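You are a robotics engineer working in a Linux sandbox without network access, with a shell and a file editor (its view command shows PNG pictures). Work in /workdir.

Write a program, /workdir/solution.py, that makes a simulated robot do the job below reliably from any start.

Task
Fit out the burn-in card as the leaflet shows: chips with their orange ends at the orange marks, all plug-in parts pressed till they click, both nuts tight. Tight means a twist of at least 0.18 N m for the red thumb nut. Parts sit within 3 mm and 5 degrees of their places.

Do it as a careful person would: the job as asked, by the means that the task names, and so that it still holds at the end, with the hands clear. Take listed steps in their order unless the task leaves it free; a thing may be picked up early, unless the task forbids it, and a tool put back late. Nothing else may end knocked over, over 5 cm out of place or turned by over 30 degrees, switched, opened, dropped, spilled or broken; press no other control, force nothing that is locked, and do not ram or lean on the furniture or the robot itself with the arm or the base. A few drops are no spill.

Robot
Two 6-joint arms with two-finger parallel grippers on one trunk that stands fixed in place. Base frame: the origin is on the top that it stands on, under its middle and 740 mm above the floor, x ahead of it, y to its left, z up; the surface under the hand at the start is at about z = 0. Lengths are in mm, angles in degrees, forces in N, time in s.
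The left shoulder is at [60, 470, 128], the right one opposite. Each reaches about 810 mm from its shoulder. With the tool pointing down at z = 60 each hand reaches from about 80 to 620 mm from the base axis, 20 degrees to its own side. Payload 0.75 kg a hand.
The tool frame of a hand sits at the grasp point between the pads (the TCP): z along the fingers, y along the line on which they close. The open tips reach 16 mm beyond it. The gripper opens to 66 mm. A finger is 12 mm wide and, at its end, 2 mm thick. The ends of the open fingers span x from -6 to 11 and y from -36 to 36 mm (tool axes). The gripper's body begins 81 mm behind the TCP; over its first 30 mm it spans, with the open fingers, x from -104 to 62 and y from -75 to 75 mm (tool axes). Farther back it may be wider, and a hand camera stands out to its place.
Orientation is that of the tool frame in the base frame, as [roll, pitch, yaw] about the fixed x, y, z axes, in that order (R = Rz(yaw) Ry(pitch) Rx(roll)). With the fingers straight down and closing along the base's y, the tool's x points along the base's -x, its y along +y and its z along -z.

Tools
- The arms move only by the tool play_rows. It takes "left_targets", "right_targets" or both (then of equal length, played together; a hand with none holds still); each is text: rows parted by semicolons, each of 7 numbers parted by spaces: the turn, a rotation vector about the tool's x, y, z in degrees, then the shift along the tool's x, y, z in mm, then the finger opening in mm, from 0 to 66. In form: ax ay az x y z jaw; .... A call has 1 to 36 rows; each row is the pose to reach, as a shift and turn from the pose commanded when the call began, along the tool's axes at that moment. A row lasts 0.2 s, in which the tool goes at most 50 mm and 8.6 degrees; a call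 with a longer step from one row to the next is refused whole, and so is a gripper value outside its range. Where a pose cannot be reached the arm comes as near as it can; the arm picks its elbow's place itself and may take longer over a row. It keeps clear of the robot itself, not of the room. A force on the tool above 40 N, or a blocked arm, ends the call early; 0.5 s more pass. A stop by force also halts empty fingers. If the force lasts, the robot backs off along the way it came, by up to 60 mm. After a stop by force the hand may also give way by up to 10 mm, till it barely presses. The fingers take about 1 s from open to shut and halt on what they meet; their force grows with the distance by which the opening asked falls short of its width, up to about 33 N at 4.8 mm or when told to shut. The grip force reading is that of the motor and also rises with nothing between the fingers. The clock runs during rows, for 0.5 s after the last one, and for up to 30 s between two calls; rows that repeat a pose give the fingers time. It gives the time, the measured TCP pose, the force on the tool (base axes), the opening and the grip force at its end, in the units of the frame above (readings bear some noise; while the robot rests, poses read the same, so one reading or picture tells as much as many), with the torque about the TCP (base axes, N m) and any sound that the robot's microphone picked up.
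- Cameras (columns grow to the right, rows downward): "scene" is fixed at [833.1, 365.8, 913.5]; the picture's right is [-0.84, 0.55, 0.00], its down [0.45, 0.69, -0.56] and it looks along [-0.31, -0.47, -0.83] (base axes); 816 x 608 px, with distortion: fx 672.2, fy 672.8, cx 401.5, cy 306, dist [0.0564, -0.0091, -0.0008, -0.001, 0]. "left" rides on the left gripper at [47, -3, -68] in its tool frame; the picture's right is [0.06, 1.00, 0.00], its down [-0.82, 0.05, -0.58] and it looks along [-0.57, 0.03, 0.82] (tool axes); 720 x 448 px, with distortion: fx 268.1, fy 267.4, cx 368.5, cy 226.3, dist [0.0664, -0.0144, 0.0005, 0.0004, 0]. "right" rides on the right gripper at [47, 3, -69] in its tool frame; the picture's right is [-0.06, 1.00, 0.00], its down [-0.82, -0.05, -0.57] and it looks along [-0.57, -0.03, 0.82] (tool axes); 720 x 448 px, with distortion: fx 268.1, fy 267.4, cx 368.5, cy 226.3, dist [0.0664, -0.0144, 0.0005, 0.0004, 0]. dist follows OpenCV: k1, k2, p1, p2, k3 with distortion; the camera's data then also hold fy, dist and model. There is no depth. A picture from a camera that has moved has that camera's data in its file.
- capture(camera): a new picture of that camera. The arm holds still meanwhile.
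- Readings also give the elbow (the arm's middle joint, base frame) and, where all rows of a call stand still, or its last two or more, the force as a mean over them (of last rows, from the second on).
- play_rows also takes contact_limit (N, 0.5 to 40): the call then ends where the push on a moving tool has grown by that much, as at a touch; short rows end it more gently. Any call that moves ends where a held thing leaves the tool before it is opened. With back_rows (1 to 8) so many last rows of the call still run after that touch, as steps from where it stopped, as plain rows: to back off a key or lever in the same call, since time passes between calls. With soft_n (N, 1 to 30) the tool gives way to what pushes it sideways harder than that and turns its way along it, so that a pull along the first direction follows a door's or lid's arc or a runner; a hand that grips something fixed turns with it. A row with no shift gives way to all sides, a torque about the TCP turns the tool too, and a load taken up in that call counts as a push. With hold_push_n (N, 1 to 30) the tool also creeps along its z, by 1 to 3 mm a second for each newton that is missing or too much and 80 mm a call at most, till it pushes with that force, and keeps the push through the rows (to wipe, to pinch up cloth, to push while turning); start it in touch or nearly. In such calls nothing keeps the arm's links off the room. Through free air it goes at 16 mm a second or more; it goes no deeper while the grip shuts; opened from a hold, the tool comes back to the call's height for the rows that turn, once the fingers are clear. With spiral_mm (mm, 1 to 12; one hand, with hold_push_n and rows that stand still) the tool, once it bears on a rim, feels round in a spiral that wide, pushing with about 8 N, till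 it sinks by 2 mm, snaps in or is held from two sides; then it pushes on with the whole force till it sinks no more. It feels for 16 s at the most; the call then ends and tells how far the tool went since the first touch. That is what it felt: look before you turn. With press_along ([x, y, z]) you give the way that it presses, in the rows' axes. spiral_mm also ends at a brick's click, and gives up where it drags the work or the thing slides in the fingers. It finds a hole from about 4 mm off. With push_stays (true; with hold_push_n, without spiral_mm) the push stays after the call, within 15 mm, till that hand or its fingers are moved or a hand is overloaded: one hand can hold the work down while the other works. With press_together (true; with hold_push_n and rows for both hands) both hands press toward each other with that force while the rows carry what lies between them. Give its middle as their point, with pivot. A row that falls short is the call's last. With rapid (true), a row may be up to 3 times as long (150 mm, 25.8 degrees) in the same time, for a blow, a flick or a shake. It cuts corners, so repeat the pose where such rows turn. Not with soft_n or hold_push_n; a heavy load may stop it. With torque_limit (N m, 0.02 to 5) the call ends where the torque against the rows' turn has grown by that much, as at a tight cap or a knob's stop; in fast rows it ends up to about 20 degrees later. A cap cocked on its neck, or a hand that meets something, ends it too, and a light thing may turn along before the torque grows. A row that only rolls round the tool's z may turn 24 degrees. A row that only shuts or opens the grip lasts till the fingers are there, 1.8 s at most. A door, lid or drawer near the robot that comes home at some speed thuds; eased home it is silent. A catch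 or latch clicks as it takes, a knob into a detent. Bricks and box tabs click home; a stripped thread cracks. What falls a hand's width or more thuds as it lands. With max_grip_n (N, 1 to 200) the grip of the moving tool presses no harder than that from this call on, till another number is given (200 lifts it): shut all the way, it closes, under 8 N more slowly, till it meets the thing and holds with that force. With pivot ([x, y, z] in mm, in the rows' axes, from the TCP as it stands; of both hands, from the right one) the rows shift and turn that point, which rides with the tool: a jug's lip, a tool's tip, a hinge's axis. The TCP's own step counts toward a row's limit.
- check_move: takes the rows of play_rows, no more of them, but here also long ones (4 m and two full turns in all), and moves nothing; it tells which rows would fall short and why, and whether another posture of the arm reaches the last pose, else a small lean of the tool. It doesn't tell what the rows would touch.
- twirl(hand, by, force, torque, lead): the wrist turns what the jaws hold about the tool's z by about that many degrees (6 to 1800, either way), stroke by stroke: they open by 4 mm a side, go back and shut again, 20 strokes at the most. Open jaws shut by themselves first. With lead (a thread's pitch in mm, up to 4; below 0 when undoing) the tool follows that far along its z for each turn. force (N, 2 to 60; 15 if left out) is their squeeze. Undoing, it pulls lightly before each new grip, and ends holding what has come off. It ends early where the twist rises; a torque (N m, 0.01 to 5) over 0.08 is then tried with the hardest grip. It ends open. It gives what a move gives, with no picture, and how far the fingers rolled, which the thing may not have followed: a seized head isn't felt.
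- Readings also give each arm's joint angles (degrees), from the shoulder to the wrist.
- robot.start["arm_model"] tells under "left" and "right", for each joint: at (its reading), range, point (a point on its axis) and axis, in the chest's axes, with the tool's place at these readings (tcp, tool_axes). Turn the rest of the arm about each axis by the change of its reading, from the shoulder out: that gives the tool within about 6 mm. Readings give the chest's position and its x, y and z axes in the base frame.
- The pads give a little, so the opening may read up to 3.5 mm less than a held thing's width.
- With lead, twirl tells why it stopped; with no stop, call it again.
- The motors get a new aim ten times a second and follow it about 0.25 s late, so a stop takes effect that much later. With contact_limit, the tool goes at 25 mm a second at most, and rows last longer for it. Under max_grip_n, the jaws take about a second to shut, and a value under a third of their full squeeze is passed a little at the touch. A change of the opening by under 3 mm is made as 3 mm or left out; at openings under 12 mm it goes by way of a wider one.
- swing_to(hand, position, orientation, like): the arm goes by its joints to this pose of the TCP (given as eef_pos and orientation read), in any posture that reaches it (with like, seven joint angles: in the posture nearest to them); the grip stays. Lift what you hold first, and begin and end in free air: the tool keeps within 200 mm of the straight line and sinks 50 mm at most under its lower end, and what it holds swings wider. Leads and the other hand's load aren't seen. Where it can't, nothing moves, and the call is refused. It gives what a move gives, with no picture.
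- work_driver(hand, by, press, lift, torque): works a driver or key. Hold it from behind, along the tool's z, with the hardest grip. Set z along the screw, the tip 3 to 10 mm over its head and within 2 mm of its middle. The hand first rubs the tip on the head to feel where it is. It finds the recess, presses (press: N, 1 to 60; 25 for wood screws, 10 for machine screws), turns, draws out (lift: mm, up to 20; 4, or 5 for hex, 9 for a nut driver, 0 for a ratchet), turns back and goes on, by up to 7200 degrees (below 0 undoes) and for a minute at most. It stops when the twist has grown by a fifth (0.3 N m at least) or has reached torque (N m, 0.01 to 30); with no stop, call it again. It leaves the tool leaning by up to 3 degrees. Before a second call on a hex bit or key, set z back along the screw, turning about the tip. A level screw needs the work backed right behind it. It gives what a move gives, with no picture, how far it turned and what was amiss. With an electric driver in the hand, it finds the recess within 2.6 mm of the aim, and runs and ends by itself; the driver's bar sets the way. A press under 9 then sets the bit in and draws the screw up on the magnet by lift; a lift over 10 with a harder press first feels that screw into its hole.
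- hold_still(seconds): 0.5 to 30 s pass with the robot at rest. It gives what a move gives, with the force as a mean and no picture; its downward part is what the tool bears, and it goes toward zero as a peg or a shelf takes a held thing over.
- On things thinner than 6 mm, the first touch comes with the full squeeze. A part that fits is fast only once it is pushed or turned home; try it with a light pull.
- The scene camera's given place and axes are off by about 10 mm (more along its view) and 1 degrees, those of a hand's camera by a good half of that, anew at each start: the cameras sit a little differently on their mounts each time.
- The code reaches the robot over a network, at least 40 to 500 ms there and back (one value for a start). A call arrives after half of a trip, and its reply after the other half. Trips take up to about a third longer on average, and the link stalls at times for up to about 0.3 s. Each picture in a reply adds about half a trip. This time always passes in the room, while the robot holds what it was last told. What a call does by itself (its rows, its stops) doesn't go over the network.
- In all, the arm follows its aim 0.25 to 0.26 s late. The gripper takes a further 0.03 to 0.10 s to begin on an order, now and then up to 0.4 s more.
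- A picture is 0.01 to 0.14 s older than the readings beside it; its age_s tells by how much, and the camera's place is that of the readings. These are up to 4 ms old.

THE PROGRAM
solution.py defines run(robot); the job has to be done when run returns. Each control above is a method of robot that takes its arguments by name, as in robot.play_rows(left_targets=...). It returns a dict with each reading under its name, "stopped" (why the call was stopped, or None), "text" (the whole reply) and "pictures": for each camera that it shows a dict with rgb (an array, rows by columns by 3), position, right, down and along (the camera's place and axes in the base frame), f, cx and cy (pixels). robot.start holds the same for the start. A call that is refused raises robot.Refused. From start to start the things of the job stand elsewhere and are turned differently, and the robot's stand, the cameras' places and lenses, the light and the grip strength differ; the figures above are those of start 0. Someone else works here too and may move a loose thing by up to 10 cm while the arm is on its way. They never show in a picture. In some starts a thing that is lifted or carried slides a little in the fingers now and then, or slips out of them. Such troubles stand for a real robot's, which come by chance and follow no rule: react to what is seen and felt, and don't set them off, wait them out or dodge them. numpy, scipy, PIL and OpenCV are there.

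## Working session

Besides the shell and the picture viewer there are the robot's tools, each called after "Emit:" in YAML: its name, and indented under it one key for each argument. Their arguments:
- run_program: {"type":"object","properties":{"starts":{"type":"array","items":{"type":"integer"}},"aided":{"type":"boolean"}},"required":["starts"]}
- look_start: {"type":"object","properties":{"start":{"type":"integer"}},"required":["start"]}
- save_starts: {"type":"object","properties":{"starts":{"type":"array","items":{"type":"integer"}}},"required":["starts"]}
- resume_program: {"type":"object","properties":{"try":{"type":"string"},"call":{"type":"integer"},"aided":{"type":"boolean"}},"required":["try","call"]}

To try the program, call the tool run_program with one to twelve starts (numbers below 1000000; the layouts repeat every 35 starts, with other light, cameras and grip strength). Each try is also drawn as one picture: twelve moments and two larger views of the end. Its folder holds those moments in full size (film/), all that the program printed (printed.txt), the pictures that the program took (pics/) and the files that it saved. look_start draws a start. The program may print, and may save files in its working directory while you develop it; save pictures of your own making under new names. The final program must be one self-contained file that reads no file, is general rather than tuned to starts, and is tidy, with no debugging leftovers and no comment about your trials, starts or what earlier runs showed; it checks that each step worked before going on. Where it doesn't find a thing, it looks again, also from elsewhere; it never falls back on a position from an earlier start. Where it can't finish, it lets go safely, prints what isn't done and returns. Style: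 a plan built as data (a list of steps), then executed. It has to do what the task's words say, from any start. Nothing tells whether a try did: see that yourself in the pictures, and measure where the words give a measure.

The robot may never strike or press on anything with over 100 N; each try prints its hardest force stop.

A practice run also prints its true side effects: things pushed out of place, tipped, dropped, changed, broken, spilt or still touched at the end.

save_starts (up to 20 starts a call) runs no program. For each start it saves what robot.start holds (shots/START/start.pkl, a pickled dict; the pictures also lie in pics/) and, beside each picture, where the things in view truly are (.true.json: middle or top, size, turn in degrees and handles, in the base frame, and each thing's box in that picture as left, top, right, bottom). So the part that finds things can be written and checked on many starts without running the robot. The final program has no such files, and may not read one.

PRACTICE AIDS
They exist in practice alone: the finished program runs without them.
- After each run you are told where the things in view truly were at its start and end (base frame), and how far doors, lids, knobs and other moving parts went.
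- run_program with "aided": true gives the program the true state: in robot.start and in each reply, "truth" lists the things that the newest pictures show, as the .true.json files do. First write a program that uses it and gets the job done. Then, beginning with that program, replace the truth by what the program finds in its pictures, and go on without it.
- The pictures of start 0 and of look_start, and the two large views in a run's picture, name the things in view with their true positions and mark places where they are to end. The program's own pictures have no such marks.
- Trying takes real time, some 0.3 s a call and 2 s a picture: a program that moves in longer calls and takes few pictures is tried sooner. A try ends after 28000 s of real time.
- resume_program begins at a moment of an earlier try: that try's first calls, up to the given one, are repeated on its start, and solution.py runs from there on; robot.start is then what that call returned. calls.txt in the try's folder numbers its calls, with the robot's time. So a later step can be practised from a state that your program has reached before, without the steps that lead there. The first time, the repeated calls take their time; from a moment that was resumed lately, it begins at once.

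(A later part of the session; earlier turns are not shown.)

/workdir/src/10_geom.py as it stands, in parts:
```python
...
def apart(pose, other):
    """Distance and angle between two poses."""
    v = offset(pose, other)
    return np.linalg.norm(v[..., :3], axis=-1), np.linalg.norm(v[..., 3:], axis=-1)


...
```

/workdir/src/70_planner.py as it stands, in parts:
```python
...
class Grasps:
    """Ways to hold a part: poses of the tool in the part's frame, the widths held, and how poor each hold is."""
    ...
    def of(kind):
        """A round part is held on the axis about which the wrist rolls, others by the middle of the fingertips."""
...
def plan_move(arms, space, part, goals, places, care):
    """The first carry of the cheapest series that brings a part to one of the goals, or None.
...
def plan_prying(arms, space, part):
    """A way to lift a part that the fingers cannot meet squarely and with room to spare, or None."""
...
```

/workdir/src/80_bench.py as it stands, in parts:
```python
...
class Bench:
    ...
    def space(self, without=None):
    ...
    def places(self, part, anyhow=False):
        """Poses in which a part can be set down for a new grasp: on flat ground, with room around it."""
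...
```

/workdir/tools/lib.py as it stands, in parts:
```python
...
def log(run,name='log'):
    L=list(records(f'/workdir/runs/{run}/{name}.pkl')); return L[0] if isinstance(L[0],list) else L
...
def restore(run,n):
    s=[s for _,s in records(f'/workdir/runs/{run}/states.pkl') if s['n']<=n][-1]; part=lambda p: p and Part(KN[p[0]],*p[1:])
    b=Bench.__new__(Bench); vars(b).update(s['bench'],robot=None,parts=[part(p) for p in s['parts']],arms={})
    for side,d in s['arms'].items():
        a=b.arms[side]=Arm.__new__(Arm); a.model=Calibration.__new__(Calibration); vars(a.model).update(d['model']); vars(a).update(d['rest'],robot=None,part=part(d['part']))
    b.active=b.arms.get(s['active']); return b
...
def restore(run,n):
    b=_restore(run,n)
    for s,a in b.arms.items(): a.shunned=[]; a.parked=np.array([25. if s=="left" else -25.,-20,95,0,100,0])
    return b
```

```bash
cd /workdir; cat src/70_planner.py; cat tools/lib.py; ls -la --time-style=full-iso runs/032_start170 runs/032_start151 | head -40
```

```text
# ---------------------------------------------------------------- choosing hands and grasps

HOVER = 42.  # how high over a part the hand stops to look
GAPE = 10.  # how much wider than a part the fingers open
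REGRASP_COST = 1.
PAD = np.array([(x, 0, z) for z in range(-20, 17) for x in range(-16, 17)
                if -1.5 - .36 * (16.5 - z) < x < 8.3 + .2 * (16.5 - z)])


def upward(pose):
    """That axis of a pose which points up most."""
    axis = np.abs(pose[2, :3]).argmax()
    return pose[:3, axis] * np.sign(pose[2, axis])


def obscurity(kind, grasp):
    """How poorly the camera shows the tilt of a held part, for seeing no more than one face of it."""
    squareness = np.abs(unit(carry(grasp, SIGHT[:3, 3]))).max()
    return .5 * ramp(squareness, .94, .98) * (kind is not BAR) + ramp(squareness, .93, .95) * kind.slim


@dataclass
class Grasps:
    """Ways to hold a part: poses of the tool in the part's frame, the widths held, and how poor each hold is."""
    poses: np.ndarray
    widths: np.ndarray
    flaws: np.ndarray

    @staticmethod
    @functools.cache
    def of(kind):
        """A round part is held on the axis about which the wrist rolls, others by the middle of the fingertips."""
        poses, widths, flaws = [], [], []
        step, tip = (5, TIP * Z) if kind.sides > 4 else (15, TIP)
        sideways = (0,) if kind.sides > 4 else range(-60, 61, 15) if kind is BAR else (-3, 0, 3)
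        for axis in kind.closings:
            across, along = np.delete(np.eye(3), axis, 0)
            face = kind.size * (1, max(np.tan(np.pi / kind.sides), .4), 1) / 2 + 1e-6
            for way, angle, u, v in itertools.product((1, -1), range(0, 360, step), sideways, (-3, 0, 2, 6)):
                closing = way * np.eye(3)[axis]
                pose = frame(np.cross(closing, along), closing, along, u * across + v * along) @ turn(1, angle) @ shift(-tip)
                pad = carry(pose, PAD)
                pad = pad[(np.abs(pad) < face).all(1)]
                if len(pad) >= 35 and (np.abs(carry(pose, HAND_BODY)) > kind.size / 2 + 12).any(1).all():
                    poses.append(pose)
                    widths.append(kind.size[axis])
                    flaws.append(.6 * (1 - ramp(len(pad), 35, 170)) + .04 * np.linalg.norm(pad.mean(0)[:2]) + obscurity(kind, pose))
        return Grasps(np.array(poses), np.array(widths), np.array(flaws))

    @staticmethod
    def pokes(kind):
        """Poses of the shut fingertips on a part's top, with their lower corner at its middle."""
        yaw, lean = (v.ravel() for v in np.meshgrid(np.arange(0, 360, 15), np.arange(-45, 46, 5)))
        corner = TIP - 4 * np.sign(lean)[:, None] * X
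        poses = shift(0, 0, kind.solid(np.eye(4))[:, 2].max()) @ turn(2, yaw) @ turn(1, 180 + lean) @ shift(-corner)
        return Grasps(poses, 0 * yaw, .1 * np.abs(np.sin(np.radians(yaw))))


def hold_costs(arm, space, poses, grasps, care, among=True, gape=GAPE):
    """How awkward each grasp is at each pose of a part; infinite where the arm cannot take it.

    `care` tells how much a steady, upright hand matters there.
    """
    ups = np.array([upward(pose) for pose in poses])
    costs = np.full((len(poses), len(grasps.poses)), np.inf)
    closing, pointing = (np.einsum("pi,pij,gj->pg", ups, poses[:, :3, :3], grasps.poses[:, :3, axis]) for axis in (1, 2))
    for width in np.unique(grasps.widths):
        which, how = np.nonzero((np.abs(closing) < .2) & (pointing < -.45) & (grasps.widths == width) & among)
        tools = poses[which] @ grasps.poses[how]
        q = arm.model.joints(tools)
        which, how, tools, q = (column[within_limits(q, 2)] for column in (which, how, tools, q))
        above = arm.model.joints(shift(HOVER * ups[which]) @ tools)
        gap = np.minimum(base_gap(q), base_gap(above))
        good = within_limits(above, 2) & (np.abs(q - above).max(1) < 40) & (gap > 0)
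        which, how, q, above, gap = (column[good] for column in (which, how, q, above, gap))
        frames, fingers = arm.model.frames(q), finger_points(min(width + gape, OPEN), width)
        room = space.clearance(frames, fingers, 2)
        strain = (ramp(np.minimum(q[:, 4], above[:, 4]), 30, 8) + ramp(np.minimum(q[:, 2], above[:, 2]), 30, 20)
                  + .5 * ramp(np.abs(q[:, 3]), 60, 150) + .2 * ramp(np.abs(q[:, 5]), 90, 170) + 3 * ramp(gap, 20, 5))
        lean, slant = (np.degrees(np.arccos(np.clip(-frames[-1][:, 2, :3] @ way, -1, 1))) for way in (Z, unit(Z - .58 * X)))
        cramped = space.above(carry(frames[-1], fingers), 5) < -3
        middles, eyes = poses[which, :3, 3], (frames[-1] @ SIGHT)[:, :3, 3]
        hidden = space.above(middles[:, None] + np.linspace(.2, 1, 9)[:, None] * (eyes - middles)[:, None], 2) < 0
        unsteady = (lean / 45) ** 2 + (q[:, 3] / 90) ** 2 + 2.5 * stretch(q) + .6 * hidden
        awkward = .4 * cramped + .6 * strain + care * unsteady + .1 * (slant / 45) ** 2 + arm.aversion(q)
        costs[which, how] = np.where(room > 0, awkward, np.inf)
    return costs + grasps.flaws / 2


def resting_poses(kind, spots, rests):
    """The poses in which a part may be set down at each spot, given the ways in which it is to lie."""
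    yaws = np.arange(0, 180, 5) if kind is BAR else np.arange(0, 360, 30)
    ways = kind.set_on((turn(2, yaws)[:, None] @ rests).reshape(-1, 4, 4), 0)
    return (shift(spots)[:, None] @ ways).reshape(-1, 4, 4)


@dataclass
class Move:
    """One carry of a part: the grasp in its frame, and the pose that it is brought to."""
    arm: Arm
    grasp: np.ndarray
    width: float
    cost: float
    place: np.ndarray = None
    final: bool = False
    gape: float = GAPE
    skew: tuple = (0,) * 6  # the fingers meet the part as if it were twisted by this


def plan_move(arms, space, part, goals, places, care):
    """The first carry of the cheapest series that brings a part to one of the goals, or None.

    The part may be set down at `places` on its way, to be taken anew by the same hand or the other.
    """
    kind, grasps = part.kind, Grasps.of(part.kind)
    count = len(grasps.poses)

    def costs(poses, weight=.25, among=np.ones(2 * count, bool), gape=GAPE):
        return np.hstack([hold_costs(arm, space, poses, grasps, weight, among[k * count:][:count], gape)
                          for k, arm in enumerate(arms)]).astype(np.float32)

    def move(state, place, final, cost):
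        twin = kind.equals[starts[:, state].argmin()]
        return Move(arms[state // count], twin @ grasps.poses[state % count], grasps.widths[state % count],
                    cost, place @ inv(twin), final)

    starts, ends = costs(part.pose @ kind.equals), costs(goals, care)
    if np.isinf(ends).all():  # the fingers may then brush a neighbour as they open
        ends = costs(goals, care, gape=GAPE / 2)
    first, last = starts.min(0), ends.min(0)
    state = (first + last).argmin()
    best = move(state, goals[ends[:, state].argmin()], True, (first + last)[state])
    useful = np.isfinite(first) | np.isfinite(last)
    handy = np.tile(grasps.flaws < np.median(grasps.flaws), 2)
    table = np.full((len(places), 2 * count), np.inf, np.float32)
    for regrasps, among in ((1, useful), (6, handy & ~useful)):
        if not len(places) or best.cost <= first.min() + last.min() + min(regrasps, 2) * REGRASP_COST + .6:
            break
        table = np.minimum(table, np.vstack([costs(some, among=among) for some in np.split(places, range(36, len(places), 36))]))
        onward = last
        for _ in range(regrasps):
            onward = table + (table + np.minimum(last, onward.reshape(-1, 2 * count).min(0))).min(1, keepdims=True) + REGRASP_COST
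        totals = first + onward
        place, state = np.unravel_index(totals.argmin(), totals.shape)
        if totals[place, state] < best.cost:
            best = move(state, places[place], False, totals[place, state])
    return best if np.isfinite(best.cost) else None


def plan_prying(arms, space, part):
    """A way to lift a part that the fingers cannot meet squarely and with room to spare, or None."""
    grasps, moves = Grasps.of(part.kind), []
    tips = TIP - 3 * Z + (grasps.widths[:, None, None] / 2 - 3) * np.array([Y, -Y])
    for angle in (0, 10, 15, 20, 25, 30, 35)[:1 if part.kind is BAR else None]:
        skews = np.unique(np.pad(angle * unit(steps_around(1, (2, 2, 2))[1:]), ((0, 0), (3, 0))).round(1), axis=0)
        touching = (np.abs(carry(twist(skews)[:, None] @ grasps.poses, tips)) < part.kind.size / 2).all((2, 3))
        tipping, gape = np.linalg.norm(skews[:, 3:] @ part.pose[:2, :3].T, axis=1, keepdims=True), 6 + .45 * angle
        for arm in arms:
            costs = hold_costs(arm, space, part.pose @ twist(skews), grasps, .25, touching, gape) + (angle / 20) ** 2 + tipping / 60
            skew, how = np.unravel_index(costs.argmin(), costs.shape)
            moves.append(Move(arm, grasps.poses[how], grasps.widths[how], costs[skew, how], gape=gape, skew=skews[skew]))
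    best = min(moves, key=lambda move: move.cost)
    return best if np.isfinite(best.cost) else None
import glob,pickle,json,sys,os,time
LOG=[]
for _f in sorted(glob.glob('/workdir/src/[0-9]*.py')): exec(compile(open(_f).read(),_f,'exec'))
np.set_printoptions(precision=2,suppress=True,linewidth=200)
def shot(i): return pickle.load(open(f'/workdir/shots/{i}/start.pkl','rb'))
def truth(i):
    seen={}
    for c in ['scene','left','right']:
        for th in json.load(open(f'/workdir/shots/{i}/pics/000_{c}.true.json'))['things']: seen[(th['name'],tuple(th['centre']))]=th
    return list(seen.values())
def save(name,im): cv2.imwrite('/workdir/view/'+name+'.png',np.ascontiguousarray(im[:,:,::-1]))
def tile(T,n):
    T=list(T)
    while len(T)%n: T.append(T[0]*0)
    return np.vstack([np.hstack(T[i:i+n]) for i in range(0,len(T),n)])
def dots(im,uv,col=(255,0,0),s=1,r=1):
    for u in np.reshape(uv,(-1,2)):
        if np.abs(u).max()<3000: cv2.circle(im,(int(((u[0]+.5)*s-.5)*16),int(((u[1]+.5)*s-.5)*16)),int(16*r),col,-1,cv2.LINE_AA,4)
    return im
def reading(r,side):
    T=shift(r[side+'_eef_pos']); T[:3,:3]=Rotation.from_euler('xyz',r[side+'_orientation'],degrees=True).as_matrix(); return T
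SH={'left':np.array([60,470,128.]),'right':np.array([60,-470,128.])}
def logview(d):
    v=View(dict(rgb=cv2.imdecode(d['jpg'],1),right=X,down=Y,along=Z,position=X,f=d['focal'][0],fy=d['focal'][1],cx=d['centre'][0],cy=d['centre'][1],dist=d['dist'])); v.pose=d['pose'].copy(); v.free=cv2.imdecode(d['free'],0); return v
def records(path):
    with open(path,'rb') as f:
        while True:
            try: yield pickle.load(f)
            except EOFError: return
def log(run,name='log'):
    L=list(records(f'/workdir/runs/{run}/{name}.pkl')); return L[0] if isinstance(L[0],list) else L
KN={k.name:k for k in KINDS}
def bench_at(room,d,card=None):
    b=Bench.__new__(Bench); b.card,b.leaflet,b.trays,b.table=(room['card'] if card is None else card),room['leaflet'],room['trays'],room['table']; b.fixtures=[]; b.lost=[]; b.done={s for n,p,s in d["parts"]}
    class A:
        part=None
        def __init__(s,y): s.model=s; s.y=y
        def base(s): return shift(60,s.y,128)
    b.arms={'left':A(470),'right':A(-470)}; b.parts=[Part(KN[n],p.copy(),False,s) for n,p,s in d['parts']]; return b
def draw(v,kind,poses,h=60,s=2.,centre=None,text=None):
    c=v.project(poses[0][:3,3] if centre is None else centre); o=np.clip(c.astype(int)-h,0,np.array(v.rgb.shape[1::-1])-2*h)
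    im=cv2.resize(v.rgb[o[1]:o[1]+2*h,o[0]:o[0]+2*h],None,fx=s,fy=s,interpolation=cv2.INTER_CUBIC)
    for P,col in zip(poses,((255,255,0),(255,0,255),(0,255,0))):
        if P is not None: dots(im,v.project(kind.edges(carry(inv(P),v.eye)).moved(P).points)-o,col,s)
    if text: cv2.putText(im,text,(3,14),0,.45,(255,255,0),1)
    return im
def restore(run,n):
    s=[s for _,s in records(f'/workdir/runs/{run}/states.pkl') if s['n']<=n][-1]; part=lambda p: p and Part(KN[p[0]],*p[1:])
    b=Bench.__new__(Bench); vars(b).update(s['bench'],robot=None,parts=[part(p) for p in s['parts']],arms={})
    for side,d in s['arms'].items():
        a=b.arms[side]=Arm.__new__(Arm); a.model=Calibration.__new__(Calibration); vars(a.model).update(d['model']); vars(a).update(d['rest'],robot=None,part=part(d['part']))
    b.active=b.arms.get(s['active']); return b
STEP={s.name:s for s in PLAN}
_restore=restore
def restore(run,n):
    b=_restore(run,n)
    for s,a in b.arms.items(): a.shunned=[]; a.parked=np.array([25. if s=="left" else -25.,-20,95,0,100,0])
    return b
runs/032_start151:
total 38612
drwxr-xr-x   4 agent agent     4096 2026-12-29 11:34:42.931530600 +0000 .
drwxr-xr-x 130 agent agent     4096 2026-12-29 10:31:15.779701575 +0000 ..
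-rw-r--r--   1 agent agent   953785 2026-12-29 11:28:34.891547128 +0000 calls.pkl
-rw-r--r--   1 agent agent    29812 1970-01-01 00:00:00.000000000 +0000 calls.txt
drwxr-xr-x   2 agent agent     4096 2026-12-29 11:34:42.536748402 +0000 film
-rw-r--r--   1 agent agent  1345439 1970-01-01 00:00:00.000000000 +0000 film.png
-rw-r--r--   1 agent agent 36149155 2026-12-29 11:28:36.099547074 +0000 log.pkl
drwxr-xr-x   2 agent agent    20480 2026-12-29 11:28:35.951547081 +0000 pics
-rw-r--r--   1 agent agent       45 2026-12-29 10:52:58.923643052 +0000 printed.txt
-rw-r--r--   1 agent agent   147629 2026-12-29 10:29:26.334201561 +0000 solution.py
-rw-r--r--   1 agent agent   811422 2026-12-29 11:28:20.151547790 +0000 states.pkl
-rw-r--r--   1 agent agent    32357 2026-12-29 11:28:36.099547074 +0000 trace.txt

runs/032_start170:
total 29144
drwxr-xr-x   4 agent agent     4096 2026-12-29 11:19:35.583571348 +0000 .
drwxr-xr-x 130 agent agent     4096 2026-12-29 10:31:15.779701575 +0000 ..
-rw-r--r--   1 agent agent   684456 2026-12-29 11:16:39.915579237 +0000 calls.pkl
-rw-r--r--   1 agent agent    21073 1970-01-01 00:00:00.000000000 +0000 calls.txt
drwxr-xr-x   2 agent agent     4096 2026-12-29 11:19:35.487571352 +0000 film
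-rw-r--r--   1 agent agent  1353378 1970-01-01 00:00:00.000000000 +0000 film.png
-rw-r--r--   1 agent agent 26928392 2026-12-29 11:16:41.055579186 +0000 log.pkl
drwxr-xr-x   2 agent agent    12288 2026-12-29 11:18:54.135573209 +0000 pics
-rw-r--r--   1 agent agent        0 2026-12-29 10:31:15.764137634 +0000 printed.txt
-rw-r--r--   1 agent agent   147629 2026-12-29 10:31:15.452997773 +0000 solution.py
-rw-r--r--   1 agent agent   626347 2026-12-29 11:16:26.279579849 +0000 states.pkl
-rw-r--r--   1 agent agent    23357 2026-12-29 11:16:41.055579186 +0000 trace.txt
```

```bash
cd /workdir; cat src/55_space.py src/80_bench.py
```

```text
# ---------------------------------------------------------------- free space


class Space:
    """The table as a map of heights. A solid is the corners of a convex body; it fills all room below its top."""
    ORIGIN = np.array([-250., -950.])
    SHAPE = (1900, 1200)

    def __init__(self, solids, bases=()):
        self.solids, self.bases, self.maps = list(solids), list(bases), {}

    def heights(self, margin, bases):
        """Tenths of a millimetre, with every solid grown by the margin."""
        if (margin, bases) not in self.maps:
            layers = [(solid[:, 2].max() + up * margin, out * margin, solid)
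                      for solid in self.solids + self.bases * bases for up, out in ((.5, 1.), (1., .6))]
            heights = np.full(self.SHAPE, 10 * margin, np.int16)
            for top, out, solid in sorted(layers, key=lambda layer: layer[0]):
                hull = cv2.convexHull(np.round((solid[:, :2] - self.ORIGIN) * 16).astype(np.int32))
                cv2.fillConvexPoly(heights, hull, round(10 * top), shift=4)
                cv2.polylines(heights, [hull], True, round(10 * top), max(1, round(2 * out - 1)), shift=4)
            self.maps[margin, bases] = heights
        return self.maps[margin, bases]

    def under(self, points, margin=0, bases=True):
        """The height under each point of the solids grown by the margin."""
        cells = (points[..., :2] + (.5 - self.ORIGIN)).astype(np.int32)
        return self.heights(margin, bases)[cells[..., 1].clip(0, self.SHAPE[0] - 1), cells[..., 0].clip(0, self.SHAPE[1] - 1)] / 10

    def above(self, points, margin, bases=True):
        """How high the lowest of each set of points lies over those solids."""
        return (points[..., 2] - self.under(points, margin, bases)).min(-1)

    def uneven(self, point, reach):
        """Whether there is anything near a point that a part could lean on."""
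        return np.ptp(self.under(point + steps_around(reach / 9, (9, 9, 0)))) > 2

    def open_spots(self, low, high, room, count, spacing):
        """Flat places with room around them on the table or a tray, between two corners; first those that both arms reach best."""
        heights = self.heights(0, True)
        flat = ((heights == 0) | (heights == 10 * TRAY_FLOOR)).astype(np.uint8)
        (left, top), (right, bottom) = (np.array([low, high]) - self.ORIGIN).astype(int)
        free = cv2.distanceTransform(flat, cv2.DIST_L2, 3)[top:bottom, left:right]
        x, y = np.meshgrid(np.arange(left, right) + self.ORIGIN[0], np.arange(top, bottom) + self.ORIGIN[1])
        merit = np.where(free > room, 1000 + np.minimum(free, room + 15) - .15 * np.hypot(x - 60, np.abs(y) + 470), 0)
        spots = []
        while len(spots) < count and merit.max() > 0:
            column, row = cv2.minMaxLoc(merit)[3]
            cv2.circle(merit, (column, row), spacing, 0, -1)
            spots.append((x[row, column], y[row, column], heights[row + top, column + left] / 10))
        return np.array(spots).reshape(-1, 3)

    def clearance(self, frames, fingers, margin):
        """The same for a whole arm. Its bulkier pieces keep a wider berth than the fingers' points."""
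        return np.minimum.reduce([self.above(carry(frames[-1], fingers), margin),
                                  self.above(carry(frames[-1], HAND_BODY), margin + 5),
                                  self.above(link_points(frames), margin + 42, bases=False)])


# ---------------------------------------------------------------- the workplace

LEVEL = np.cos(np.radians(4))


class Bench:
    """The robot and all that it knows about its table. The card's pose anchors the frame of every measurement."""

    def __init__(self, robot):
        self.robot = robot
        self.arms = {side: Arm(robot, side) for side in ("left", "right")}
        self.card = self.leaflet = self.table = self.scene_pose = self.active = None
        self.trays, self.parts, self.fixtures = [], [], []
        self.lost = []  # where parts have gone missing
        self.card_lost = False
        self.done = set()  # names of steps

    def space(self, without=None):
        solids = card_solids(self.card) + leaflet_solids(self.leaflet) + self.fixtures
        solids += [solid for tray in self.trays for solid in tray_solids(*tray)]
        solids += [part.solid() for part in self.parts if part is not without]
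        ring = carry(turn(2, np.arange(0, 360, 30)), [X])[:, 0]
        bases = [arm.model.base()[:3, 3] * (1, 1, 0) + radius * ring + top * Z
                 for arm in self.arms.values() for radius, top in ((104, 25), (78, 170))]
        return Space(solids, bases)

    def places(self, part, anyhow=False):
        """Poses in which a part can be set down for a new grasp: on flat ground, with room around it."""
        kind, (x, y), space = part.kind, self.card[:2, 3], self.space(part)
        rests = [np.eye(4)]
        if kind is not BAR and (anyhow or not kind.squat or part.pose[2, 2] < -.5):
            rests += [turn(axis, angle) for axis in range(1 + anyhow) for angle in (90, -90)]
        margin = 6 if anyhow else 9
        room, count, spacing = (20, 300, 15) if kind is BAR else (kind.size[:2].max() / 2 + 13, 20, 70)
        spots = space.open_spots((x - 220, y - 400), (x + 120, y + 400), room, count, spacing)
        if kind is not BAR:  # the strip before the card is all that both hands reach, and only some of it
            spots = np.vstack([spots, space.open_spots((x - 220, -100), (x - 95, 100), room - 6 * anyhow, 9, 22)])
        poses = resting_poses(kind, spots, rests)
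        poses = poses[space.above(carry(poses, kind.rims.only(slice(None, None, 3)).points), margin) > -margin - .5]
        return (poses[:100, None] @ kind.equals[:2]).reshape(-1, 4, 4) if kind is BAR else poses

    def seats(self, kind):
        """The poses in which a part would stand if it fell into one of its free places, either way round."""
        seats = [shift(0, 0, step.rim / 2 * (step.action is plug_in)) @ self.card @ step.seat @ turn(2, yaw)
                 for step in PLAN if step.kind is kind and step.name not in self.done for yaw in (0, 180)]
        return np.reshape(seats, (-1, 4, 4))

    def fitted(self, site):
        for part in self.parts:
            if part.site == site:
                return part
        raise Mishap(f"nothing is fitted at {site}")

    def forget(self, part):
        """Notes that a part is no longer where it was."""
        self.parts.remove(part)
        self.done.discard(part.site)
        self.lost.append(part.pose[:3, 3])

    def unfit(self, part):
        """Notes that a part does not sit on the card as it should."""
        self.done.discard(part.site)
        part.site, part.oriented = None, False

    def retrying(self):
        """Whether something has gone wrong in the step at hand."""
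        return any(arm.shunned for arm in self.arms.values())

    def note_done(self, name):
        self.done.add(name)
        for arm in self.arms.values():
            arm.shunned = []

    def note_mishap(self):
        if self.active:
            self.active.shunned.append(self.active.q)

    def move_card(self, pose):
        """Notes that the card stands elsewhere now, with all that is on it."""
        for part in self.parts:
            if self.on_card(part.pose[:3, 3]):
                part.pose = level(pose) @ inv(self.card) @ part.pose
        self.card = level(pose)

    def find_card_again(self):
        self.use(None)
        fit = find_card(self.scene(), .4)
        if fit is None:
            raise Mishap("the card is not to be seen")
        self.move_card(fit.pose)
        self.card_lost = False

    def clear_view(self):
        """Lifts both hands off the table's middle before anything on it is known."""
        for arm in self.arms.values():
            arm.aim = arm.q - 8 * SHOULDER
            arm.regain_aim()
            arm.travel(arm.parked, Space([block(shift(250, 0, 100), (300, 700, 200))]))

    def scene(self):
        view = View(self.robot.capture(camera="scene")["pictures"]["scene"])
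        view.pose = view.pose if self.scene_pose is None else self.scene_pose
        return view

    def take_bearings(self):
        view = self.scene()
        fit = find_card(view, .55)
        if fit is None:
            raise Mishap("the card is not to be seen")
        sight = fit.pose[:3, 3] - view.eye
        self.card = level(shift(-sight * fit.pose[2, 3] / sight[2]) @ fit.pose)
        view.pose = self.scene_pose = self.card @ inv(fit.pose) @ view.pose
        self.leaflet, self.trays, self.table = find_leaflet(view), find_trays(view), find_table(view, self.card)
        if self.leaflet is None:
            raise Mishap("the leaflet is not to be seen")

    def use(self, side):
        """Gives one arm the table to itself, or parks both."""
        for arm in self.arms.values():
            if arm.side != side and not arm.parks(arm.q):
                arm.travel(arm.parked, self.space())
        if side and self.arms[side] is not self.active:
            self.arms[side].aim_known = False  # a stop of either arm resets the aims of both
        self.active = self.arms.get(side)
        return self.active

    def learn_fingers(self, arm, view):
        """Finds where the camera sits on the hand."""
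        edges = finger_edges(view.opening)
        bare = view.unmasked(arm.model.mount())
        starts = shift(steps_around(6) if not arm.model.finger_sights else np.zeros((1, 3)))
        radii = (3, 2) if arm.model.finger_sights else (16, 10, 6, 4, 3, 2)
        fit = best_fit([bare], lambda eye: edges, starts, [6, 6, 6, .6, .6, .6], radii, .9, least=6., prior=np.eye(4))
        if fit.hits >= 48:
            arm.model.add_fingers(bare, fit)
            arm.place_view(view)

    def learn_card(self, arm, view):
        """Improves an arm's calibration by a picture of the card. Gives the fit, or None where it is poor."""
        known = len(arm.model.card_sights)
        turns = steps_around(3, (3, 3, 0) if known < 2 else (1, 1, 0) if known < 6 else (0, 0, 0))
        starts = [view.pose @ twist([0, 0, 0, *step]) @ inv(view.pose) @ self.card for step in turns]
        radii, spread = ((14, 10, 6, 4, 3, 2, 2), [30, 30, 30, 6, 6, 6]) if known < 6 else ((5, 3, 2, 2), [4, 4, 4, 1, 1, 1])
        fit = best_fit([view], card_edges, starts, spread, radii, .8)
        if fit.share < .65 or fit.hits < 60:
            return None
        arm.model.add_card(view.q, view, fit, self.card)
        arm.place_view(view)
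        return fit

    def calibrate(self, side, count=9):
        """Shows the card to a hand's camera from postures that differ as much as they can."""
        arm, space = self.use(side), self.space()
        target = carry(self.card, (0, 40 * np.sign(arm.shoulder[1]), BOARD_Z))
        visited = []
        while len(arm.model.card_sights) < count:
            if len(visited) > 2 * count:
                raise Mishap(f"the {side} camera does not make out the card")
            settled = len(arm.model.card_sights) >= 3
            options = [arm.viewpoints(target, distance, (0, 15, 30, 45), space, 25 if settled else 55)
                       for distance in (200, 260, 330)]
            q, sights = (np.vstack(column) for column in zip(*options))
            novelty = np.min([np.linalg.norm((q - old) * (2, 2, 1, 1, 1, .4), axis=1) for old in visited], 0) if visited else 0
            visited.append(q[np.argmax(novelty * (.3 + settled) - 60 * sights[:, 2] - .15 * np.abs(q - arm.q).max(1))])
            arm.travel(visited[-1], space, OPEN if len(visited) % 3 else 30., 20 if settled else 45)
            view = arm.capture()
            self.learn_fingers(arm, view)
            self.learn_card(arm, view)

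    def floor(self, point):
        """The height of the card, the tray or the table under a point."""
        in_tray = any((np.abs(carry(inv(pose), point))[:2] < np.array(size) / 2).all() for pose, size in self.trays)
        return BOARD_Z if self.on_card(point) else TRAY_FLOOR * in_tray

    def on_card(self, point):
        return (np.abs(carry(inv(self.card), point)) < np.array(CARD_SIZE) / 2)[:2].all()

    def on_table(self, point):
        """Whether a loose part may be at a point: not off the table, nor on the leaflet or an arm's base."""
        leaflet = carry(inv(self.leaflet), point)
        return (cv2.pointPolygonTest(self.table, tuple(point[:2]), True) > -5 and not (leaflet[0] < 0 and abs(leaflet[1]) < 210)
                and all(np.linalg.norm((point - arm.model.base()[:3, 3])[:2]) > 95 for arm in self.arms.values()))

    def unexplained(self, view):
        """A picture without the known things that might pass for a part. Whatever has colour may lie on a socket."""
        walls = tray_solids(self.card, CARD_SIZE[:2], BOARD_Z)[:4]
        marks = [block(self.card @ shift(MARK[0], y, BOARD_Z), (*MARK[1:], 0)) for y in CHANNELS]
        known = walls + marks + self.fixtures + [part.solid() for part in self.parts] + [np.vstack(leaflet_solids(self.leaflet))]
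        view = view.without(known, 2)
        view.free &= view.without(card_solids(self.card)[1:], 2).free | (view.likeness("drab") < 30)
        return view

    def unobstructed(self, view, part):
        """A picture without the things that may hide a part, or blend with it."""
        middle, foot = part.pose[:3, 3], part.solid()[:, 2].min()
        solids = [np.vstack(leaflet_solids(self.leaflet))]
        if not self.on_card(middle) and self.on_card(view.at_height(view.project(middle * (1, 1, 0)), BOARD_Z)):
            solids.append(card_solids(self.card)[0])
        for other in self.parts:
            nearer = np.linalg.norm(other.pose[:3, 3] - view.eye) < np.linalg.norm(middle - view.eye)
            if other is not part and other.pose[2, 3] > foot and (nearer or other.kind.colour == part.kind.colour):
                solids.append(other.solid())
        return view.without(solids)

    def missing(self):
        """How many parts of each kind are neither in sight nor in a hand."""
        known = [part.kind for part in self.parts] + [arm.part.kind for arm in self.arms.values() if arm.part]
        return {kind: kind.count - known.count(kind) for kind in KINDS if known.count(kind) < kind.count}

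    def at_rest(self, kind, pose):
        """A measured pose, set level on the table or a tray if it nearly is so."""
        up, floor = upward(pose), self.floor(pose[:3, 3])
        if kind.flips and pose[2, 2] < -.5:
            pose = pose @ turn(0, 180)
        lowest = kind.solid(pose)[:, 2].min()
        if up[2] < LEVEL or kind is BAR:
            return shift(0, 0, max(0, -lowest)) @ pose
        pose = nudge(pose, [0, 0, 0, *np.degrees(np.cross(up, Z))])
        return kind.set_on(pose, floor) if lowest < floor + 2.5 else pose
```

```bash
cd /workdir; cat src/85_handling.py; free -m; nproc
```

```text
# ---------------------------------------------------------------- picking up and setting down


def centred(hold, grasp):
    """A part's pose in the hand once the pads have squared and centred it, given the grasp that was meant."""
    slide = offset(inv(grasp), hold)
    return nudge(inv(grasp), slide * (1, 0, 1, 0, 1, 0))


def descend(arm, tool, up, depth, point=TIP):
    """Takes a point of the tool down along `up` to a pose, in stages that are short enough for the shoulder's arc.

    Gives how far it has stayed above it.
    """
    stray = depth * np.linalg.norm(unit(arm.slopes(point)[:3, 1]) + up)
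    for height in np.linspace(depth, 0, int(stray / 2.4) + 2)[1:]:
        goal = shift(height * up) @ tool
        arm.trim(goal, point, .6)
        if arm.lower(carry(goal, point)[2], point) > 2.5:
            break
    return arm.height(point) - carry(tool, point)[2]


def close_on(arm, part, seen, tool, up, width, gape):
    """Lowers the open fingers along `up` around a part that was seen at a pose, and shuts them on it."""
    depth = part.kind.solid(seen)[:, 2].max() - carry(tool, finger_points(0))[:, 2].min()
    arm.approach(tool, TIP, depth + 4, width + gape)
    left = descend(arm, tool, up, depth)
    if left < -1.5:
        arm.hang(carry(tool, TIP)[2], TIP)
    LOG.append(dict(tag="note", what="pick", error=offset(tool @ shift(TIP), arm.tool @ shift(TIP)), depth=depth))
    if left > 2.5:
        part.oriented = False
        raise Mishap(f"the fingers met something beside the {part.kind.name}")
    arm.grip(0)
    if not -5 < arm.width - width < 2.5 + max(gape - GAPE, 0):
        arm.grip(max(arm.width, width) + GAPE)
        part.oriented = False
        raise Mishap(f"the fingers did not close on the {part.kind.name} as they should")


def pick(bench, part, move):
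    """Takes a part, aiming by a last look at it."""
    arm, skew = bench.use(move.arm.side), twist(move.skew)
    up = upward(part.pose @ skew)
    arm.travel(arm.model.joints(shift(HOVER * up) @ part.pose @ skew @ move.grasp), bench.space(), OPEN)
    view = arm.capture()
    check_neighbours(bench, view, part)
    if (seen := measure(bench, part, view)) is None:
        part.oriented = False
        raise Mishap(f"the {part.kind.name} is not where it was")
    tool = seen @ skew @ move.grasp
    close_on(arm, part, seen, tool, up, move.width, move.gape)
    arm.part, arm.held_width, arm.clicked = part, move.width, False
    arm.grasped = arm.hold = centred(inv(arm.tool) @ seen @ skew, move.grasp)
    bench.parts.remove(part)
    if part.kind is BAR and 12 < seen[2, 3] < 30 and not bench.fixtures:
        bench.fixtures.append(BAR.solid(shift(0, 0, -BAR.size[2]) @ seen))  # its supports
    arm.glide(shift(HOVER * up) @ tool, 12)


def unbiased(hold, grasped):
    """Where one face is all that shows of a held part, a bevel can make it look smaller, and so up to 3 mm farther away."""
    ray = unit(grasped[:3, 3] - SIGHT[:3, 3])
    farther = np.clip(offset(grasped, hold)[:3] @ ray, -1, 3)
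    return shift(-farther * ramp(np.abs(ray @ grasped[:3, :3]).max(), .9, .94) * ray) @ hold


def sight_hold(bench, arm, view):
    """Measures how the part sits between the fingers. It is taken to have slid only where that fits clearly better."""
    kind, tool = arm.part.kind, arm.tool
    if arm.width < arm.held_width - 5:
        raise Mishap(f"the {kind.name} has slipped out of the fingers")
    part = Part(kind, tool @ arm.hold)
    view = view.unmasked(view.pose).without([other.solid() for other in bench.parts if other.may_hide(part, view.eye)], 4)
    axes = np.kron(np.eye(2), tool[:3, :3])

    def fit(hold, spread, radii=(4, 3, 2, 2)):
        found = fit_edges([view], kind.edges, tool @ hold, axes @ np.diag(spread) ** 2 @ axes.T, radii, least=4.)
        if kind is BAR:  # from the hand, its ends show too poorly to tell a slide along it
            found.pose = found.pose @ shift(X * (carry(inv(found.pose) @ tool, TIP) - carry(inv(arm.grasped), TIP)))
        return found

    slides = [(x, 0, z, 0, angle, 0) for x, z, angle in steps_around(1, (4, 4, 5)) * (2.5, 2.5, 1.5 if kind is BAR else 5)]
    holds = nudge(arm.grasped, np.array(slides))
    likeliest = np.argsort(-match(view, kind, tool @ holds)[0])[:8]
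    held = max(fit(arm.grasped, [1.5, .5, 1.5, .5, 1, .5]), fit(arm.hold, [.5, .3, .5, .3, .5, .3], (1.5, 1.5)),
               key=lambda fit: fit.hits)
    slid = max((fit(hold, [2, .5, 2, .5, 4, .5]) for hold in [arm.grasped, *holds[likeliest]]),
               key=lambda fit: fit.hits * fit.share - .2 * np.linalg.norm(offset(tool @ arm.grasped, fit.pose)))
    LOG.append(dict(tag="hold", kind=kind.name, was=arm.grasped, hold=inv(tool) @ held.pose, slid=inv(tool) @ slid.pose, tool=tool, hits=[(f.hits, f.seen) for f in (held, slid)]))
    if slid.hits > 1.15 * held.hits + 3 and slid.share > max(held.share + .15, .45):
        arm.grasped = arm.hold = inv(tool) @ slid.pose
    else:
        arm.hold = unbiased(inv(tool) @ held.pose, arm.grasped) if held.share > .35 else arm.grasped


def sight_card(bench, arm, view, card):
    """Where the card stands by a picture from close by, in the arm's own reckoning; as it was last known, if it is hidden."""
    solids = [part.solid() for part in bench.parts] + ([arm.part.kind.solid(arm.tool @ arm.hold)] if arm.part else [])
    views = [view.without(solids)]
    fit = fit_edges(views, card_edges, card, [1.5, 1.5, 1.5, .3, .3, .4], (7, 5, 3, 2, 2))
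    if fit.seen < 16:
        return card
    if fit.share < .55:
        starts = [card @ shift(x, y, 0) @ turn(2, yaw / 3) for x, y, yaw in steps_around(7, (2, 2, 1))]
        fit = best_fit(views, card_edges, starts, [6, 6, 1.5, .3, .3, 2], (10, 7, 5, 3, 2, 2), .65)
    LOG.append(dict(tag="cardfit", pose=fit.pose, hits=fit.hits, seen=fit.seen))
    if fit.share < .5 or fit.hits < 8:
        bench.card_lost = True
        raise Mishap("the card is not where it was")
    if (np.array(apart(level(fit.pose), bench.card)) > (3.5, 1)).any():
        bench.move_card(fit.pose)
    return fit.pose


def foot_of(arm):
    """The middle of the held part's lower face, in the tool's frame."""
    pose = arm.tool @ arm.hold
    up = upward(pose)
    return carry(inv(arm.tool), pose[:3, 3] + up * ((arm.part.kind.solid(pose) - pose[:3, 3]) @ up).min())


def bring(bench, arm, place, height):
    """Carries the held part to some height over a place."""
    arm.travel(arm.model.joints(shift(0, 0, height) @ place @ inv(arm.hold)), bench.space())


def let_go(bench, arm, pose):
    """Opens the fingers and lifts the hand off the part, which is left at that pose."""
    part = arm.part
    arm.relax()
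    arm.grip(max(arm.held_width, arm.width + 2) + GAPE - 2)
    arm.part, part.pose = None, pose
    bench.parts.append(part)
    with contextlib.suppress(Mishap):  # the next travel begins by lifting, too
        arm.rise(HOVER - 5, 8)
    return part


def set_down(bench, arm, place):
    """Stands the held part on the table or a tray."""
    bring(bench, arm, place, HOVER)
    sight_hold(bench, arm, arm.capture())
    tool, foot = place @ inv(arm.hold), foot_of(arm)
    arm.approach(tool, foot, 6)
    arm.trim(tool, foot, 1.2)
    left = arm.lower(carry(tool, foot)[2] - 5, foot) - 5
    LOG.append(dict(tag="down", error=offset(tool, arm.tool), left=left))
    if left > 9:
        raise Mishap(f"something lies where the {arm.part.kind.name} was to be set down")
    return let_go(bench, arm, shift(offset(tool, arm.tool)[:3] * (1, 1, 0)) @ place)


def put_aside(bench, arm):
    """Sets the held part down wherever the hand can do so most easily, or at worst where it came from.

    The bar is best off there, on its supports.
    """
    part, space, origin = arm.part, bench.space(), arm.part.pose
    sight_hold(bench, arm, arm.capture())
    pose = arm.tool @ arm.hold
    places = np.vstack([origin[None], bench.places(Part(part.kind, pose), anyhow=True)])
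    grasp = Grasps(inv(arm.hold)[None], np.array([arm.held_width]), np.zeros(1))
    for lift in (0, 4, 10):
        costs = hold_costs(arm, space, shift(0, 0, lift) @ places, grasp, .25)[:, 0]
        costs += apart(pose, places)[0] / 400 + (places[:, 2, 2] < .5) * (.3 + part.kind.squat)
        costs[0] += -1 if part.kind is BAR and not bench.on_card(origin[:3, 3]) else 5
        if np.isfinite(costs).any():
            return set_down(bench, arm, places[costs.argmin()])
    raise Mishap(f"there is nowhere to set the {part.kind.name} down")


def clear_away(bench, part, pose):
    """Moves an inspected part well away from a pose, or at least out of a tight corner. Tells whether a hand could."""
    arms, space, places = list(bench.arms.values()), bench.space(part), bench.places(part, anyhow=True)
    if move := plan_move(arms, space, part, places[apart(pose, places)[0] > 120], [], .25):
        pick(bench, part, move)
        set_down(bench, move.arm, move.place)
    elif move := plan_prying(arms, space, part):
        LOG.append(dict(tag="note", what="pry", skew=move.skew, cost=move.cost))
        pick(bench, part, move)
        put_aside(bench, move.arm).oriented = False
    return bool(move)


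def loose_parts(bench, pose):
    """The parts that are not fitted yet, nearest to a pose first."""
    return sorted((part for part in bench.parts if not part.site), key=lambda part: apart(part.pose, pose)[0])


def fetch(bench, kind, seat):
    """Brings a loose part into a hand in a grasp that suits a seat. Gives the arm, and the seat as that grasp turns it."""
    for part in loose_parts(bench, bench.card @ seat)[::-1]:
        if part.kind is not kind and bench.on_card(part.pose[:3, 3]):
            inspect(bench, part)
            clear_away(bench, part, bench.card)
    loose = [part for part in loose_parts(bench, bench.card @ seat) if part.kind is kind]
    if not loose:
        raise Mishap(f"the {kind.name} is not to be found")
    loose = [part for part in loose if bench.on_card(part.pose[:3, 3])] or loose
    for part in loose:
        for _ in range(10):
            if not inspect(bench, part):
                if clear_away(bench, part, part.pose):
                    continue
                break
            goals = bench.card @ seat @ kind.equals
            moves = (plan_move(list(bench.arms.values()), bench.space(part), part, goals, bench.places(part, anyhow), 1.)
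                     for anyhow in (False, True))
            move = next(filter(None, moves), None)
            LOG.append(dict(tag="move", kind=kind.name, pose=part.pose, move=move and (move.arm.side, move.grasp, move.width, move.place, move.final, move.cost)))
            if move is None:
                break
            pick(bench, part, move)
            if move.final:
                return move.arm, inv(bench.card) @ move.place
            set_down(bench, move.arm, move.place)
    for part in loose_parts(bench, loose[0].pose)[:3]:
        if (part.kind is not BAR or part is loose[0]) and apart(part.pose, loose[0].pose)[0] < 100:
            inspect(bench, part)
            if clear_away(bench, part, loose[0].pose):
                break
    raise Mishap(f"no hand can get at the {kind.name}")
               total        used        free      shared  buff/cache   available
Mem:            3984         349        3424          13         452        3635
Swap:              0           0           0
2
```

```bash
cd /workdir/tools; dmesg 2>/dev/null | tail -5; cat /sys/fs/cgroup/memory.events 2>/dev/null; cat /sys/fs/cgroup/memory.max 2>/dev/null; cat > a_.py <<'EOF'
from lib import *
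import tracemalloc, resource
def T(name,f):
    tracemalloc.start(); t=time.process_time(); r=f(); print(name,'%.1fs'%(time.process_time()-t),'peak %.0f MB'%(tracemalloc.get_traced_memory()[1]/1e6), 'rss %.0f'%(resource.getrusage(0).ru_maxrss/1e3)); tracemalloc.stop(); return r
for run,n,kn in (('032_start170',961,'red load module'),('032_start151',1333,'blue load module')):
    b=restore(run,n); part=[p for p in b.parts if p.kind.name==kn][0]
    part.pose=[d for d in log(run) if d['tag']=='move'][-1]['pose']
    arms=list(b.arms.values()); space=b.space(part); places=T('places',lambda:b.places(part,anyhow=True))
    print(len(places),len(Grasps.of(part.kind).poses))
    m=T('move',lambda:plan_move(arms,space,part,places[apart(part.pose,places)[0]>120],[],.25)); print(m)
    m=T('pry',lambda:plan_prying(arms,space,part)); print(m and (m.arm.side,m.skew,m.cost))
EOF
python a_.py
```

```text
places 0.1s peak 29 MB rss 133
1740 1716
move 30.0s peak 2263 MB rss 2672
None
pry 3.3s peak 95 MB rss 2672
('right', array([ 0. ,  0. ,  0. ,  0. , -8.9, 17.9]), np.float64(1.9863274285824097))
places 0.1s peak 29 MB rss 2672
1740 1716
move 31.2s peak 2365 MB rss 2797
None
pry 5.4s peak 187 MB rss 2797
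('right', array([ 0. ,  0. ,  0. ,  6.1, 12.2,  6.1]), np.float64(1.1492610537250767))
```

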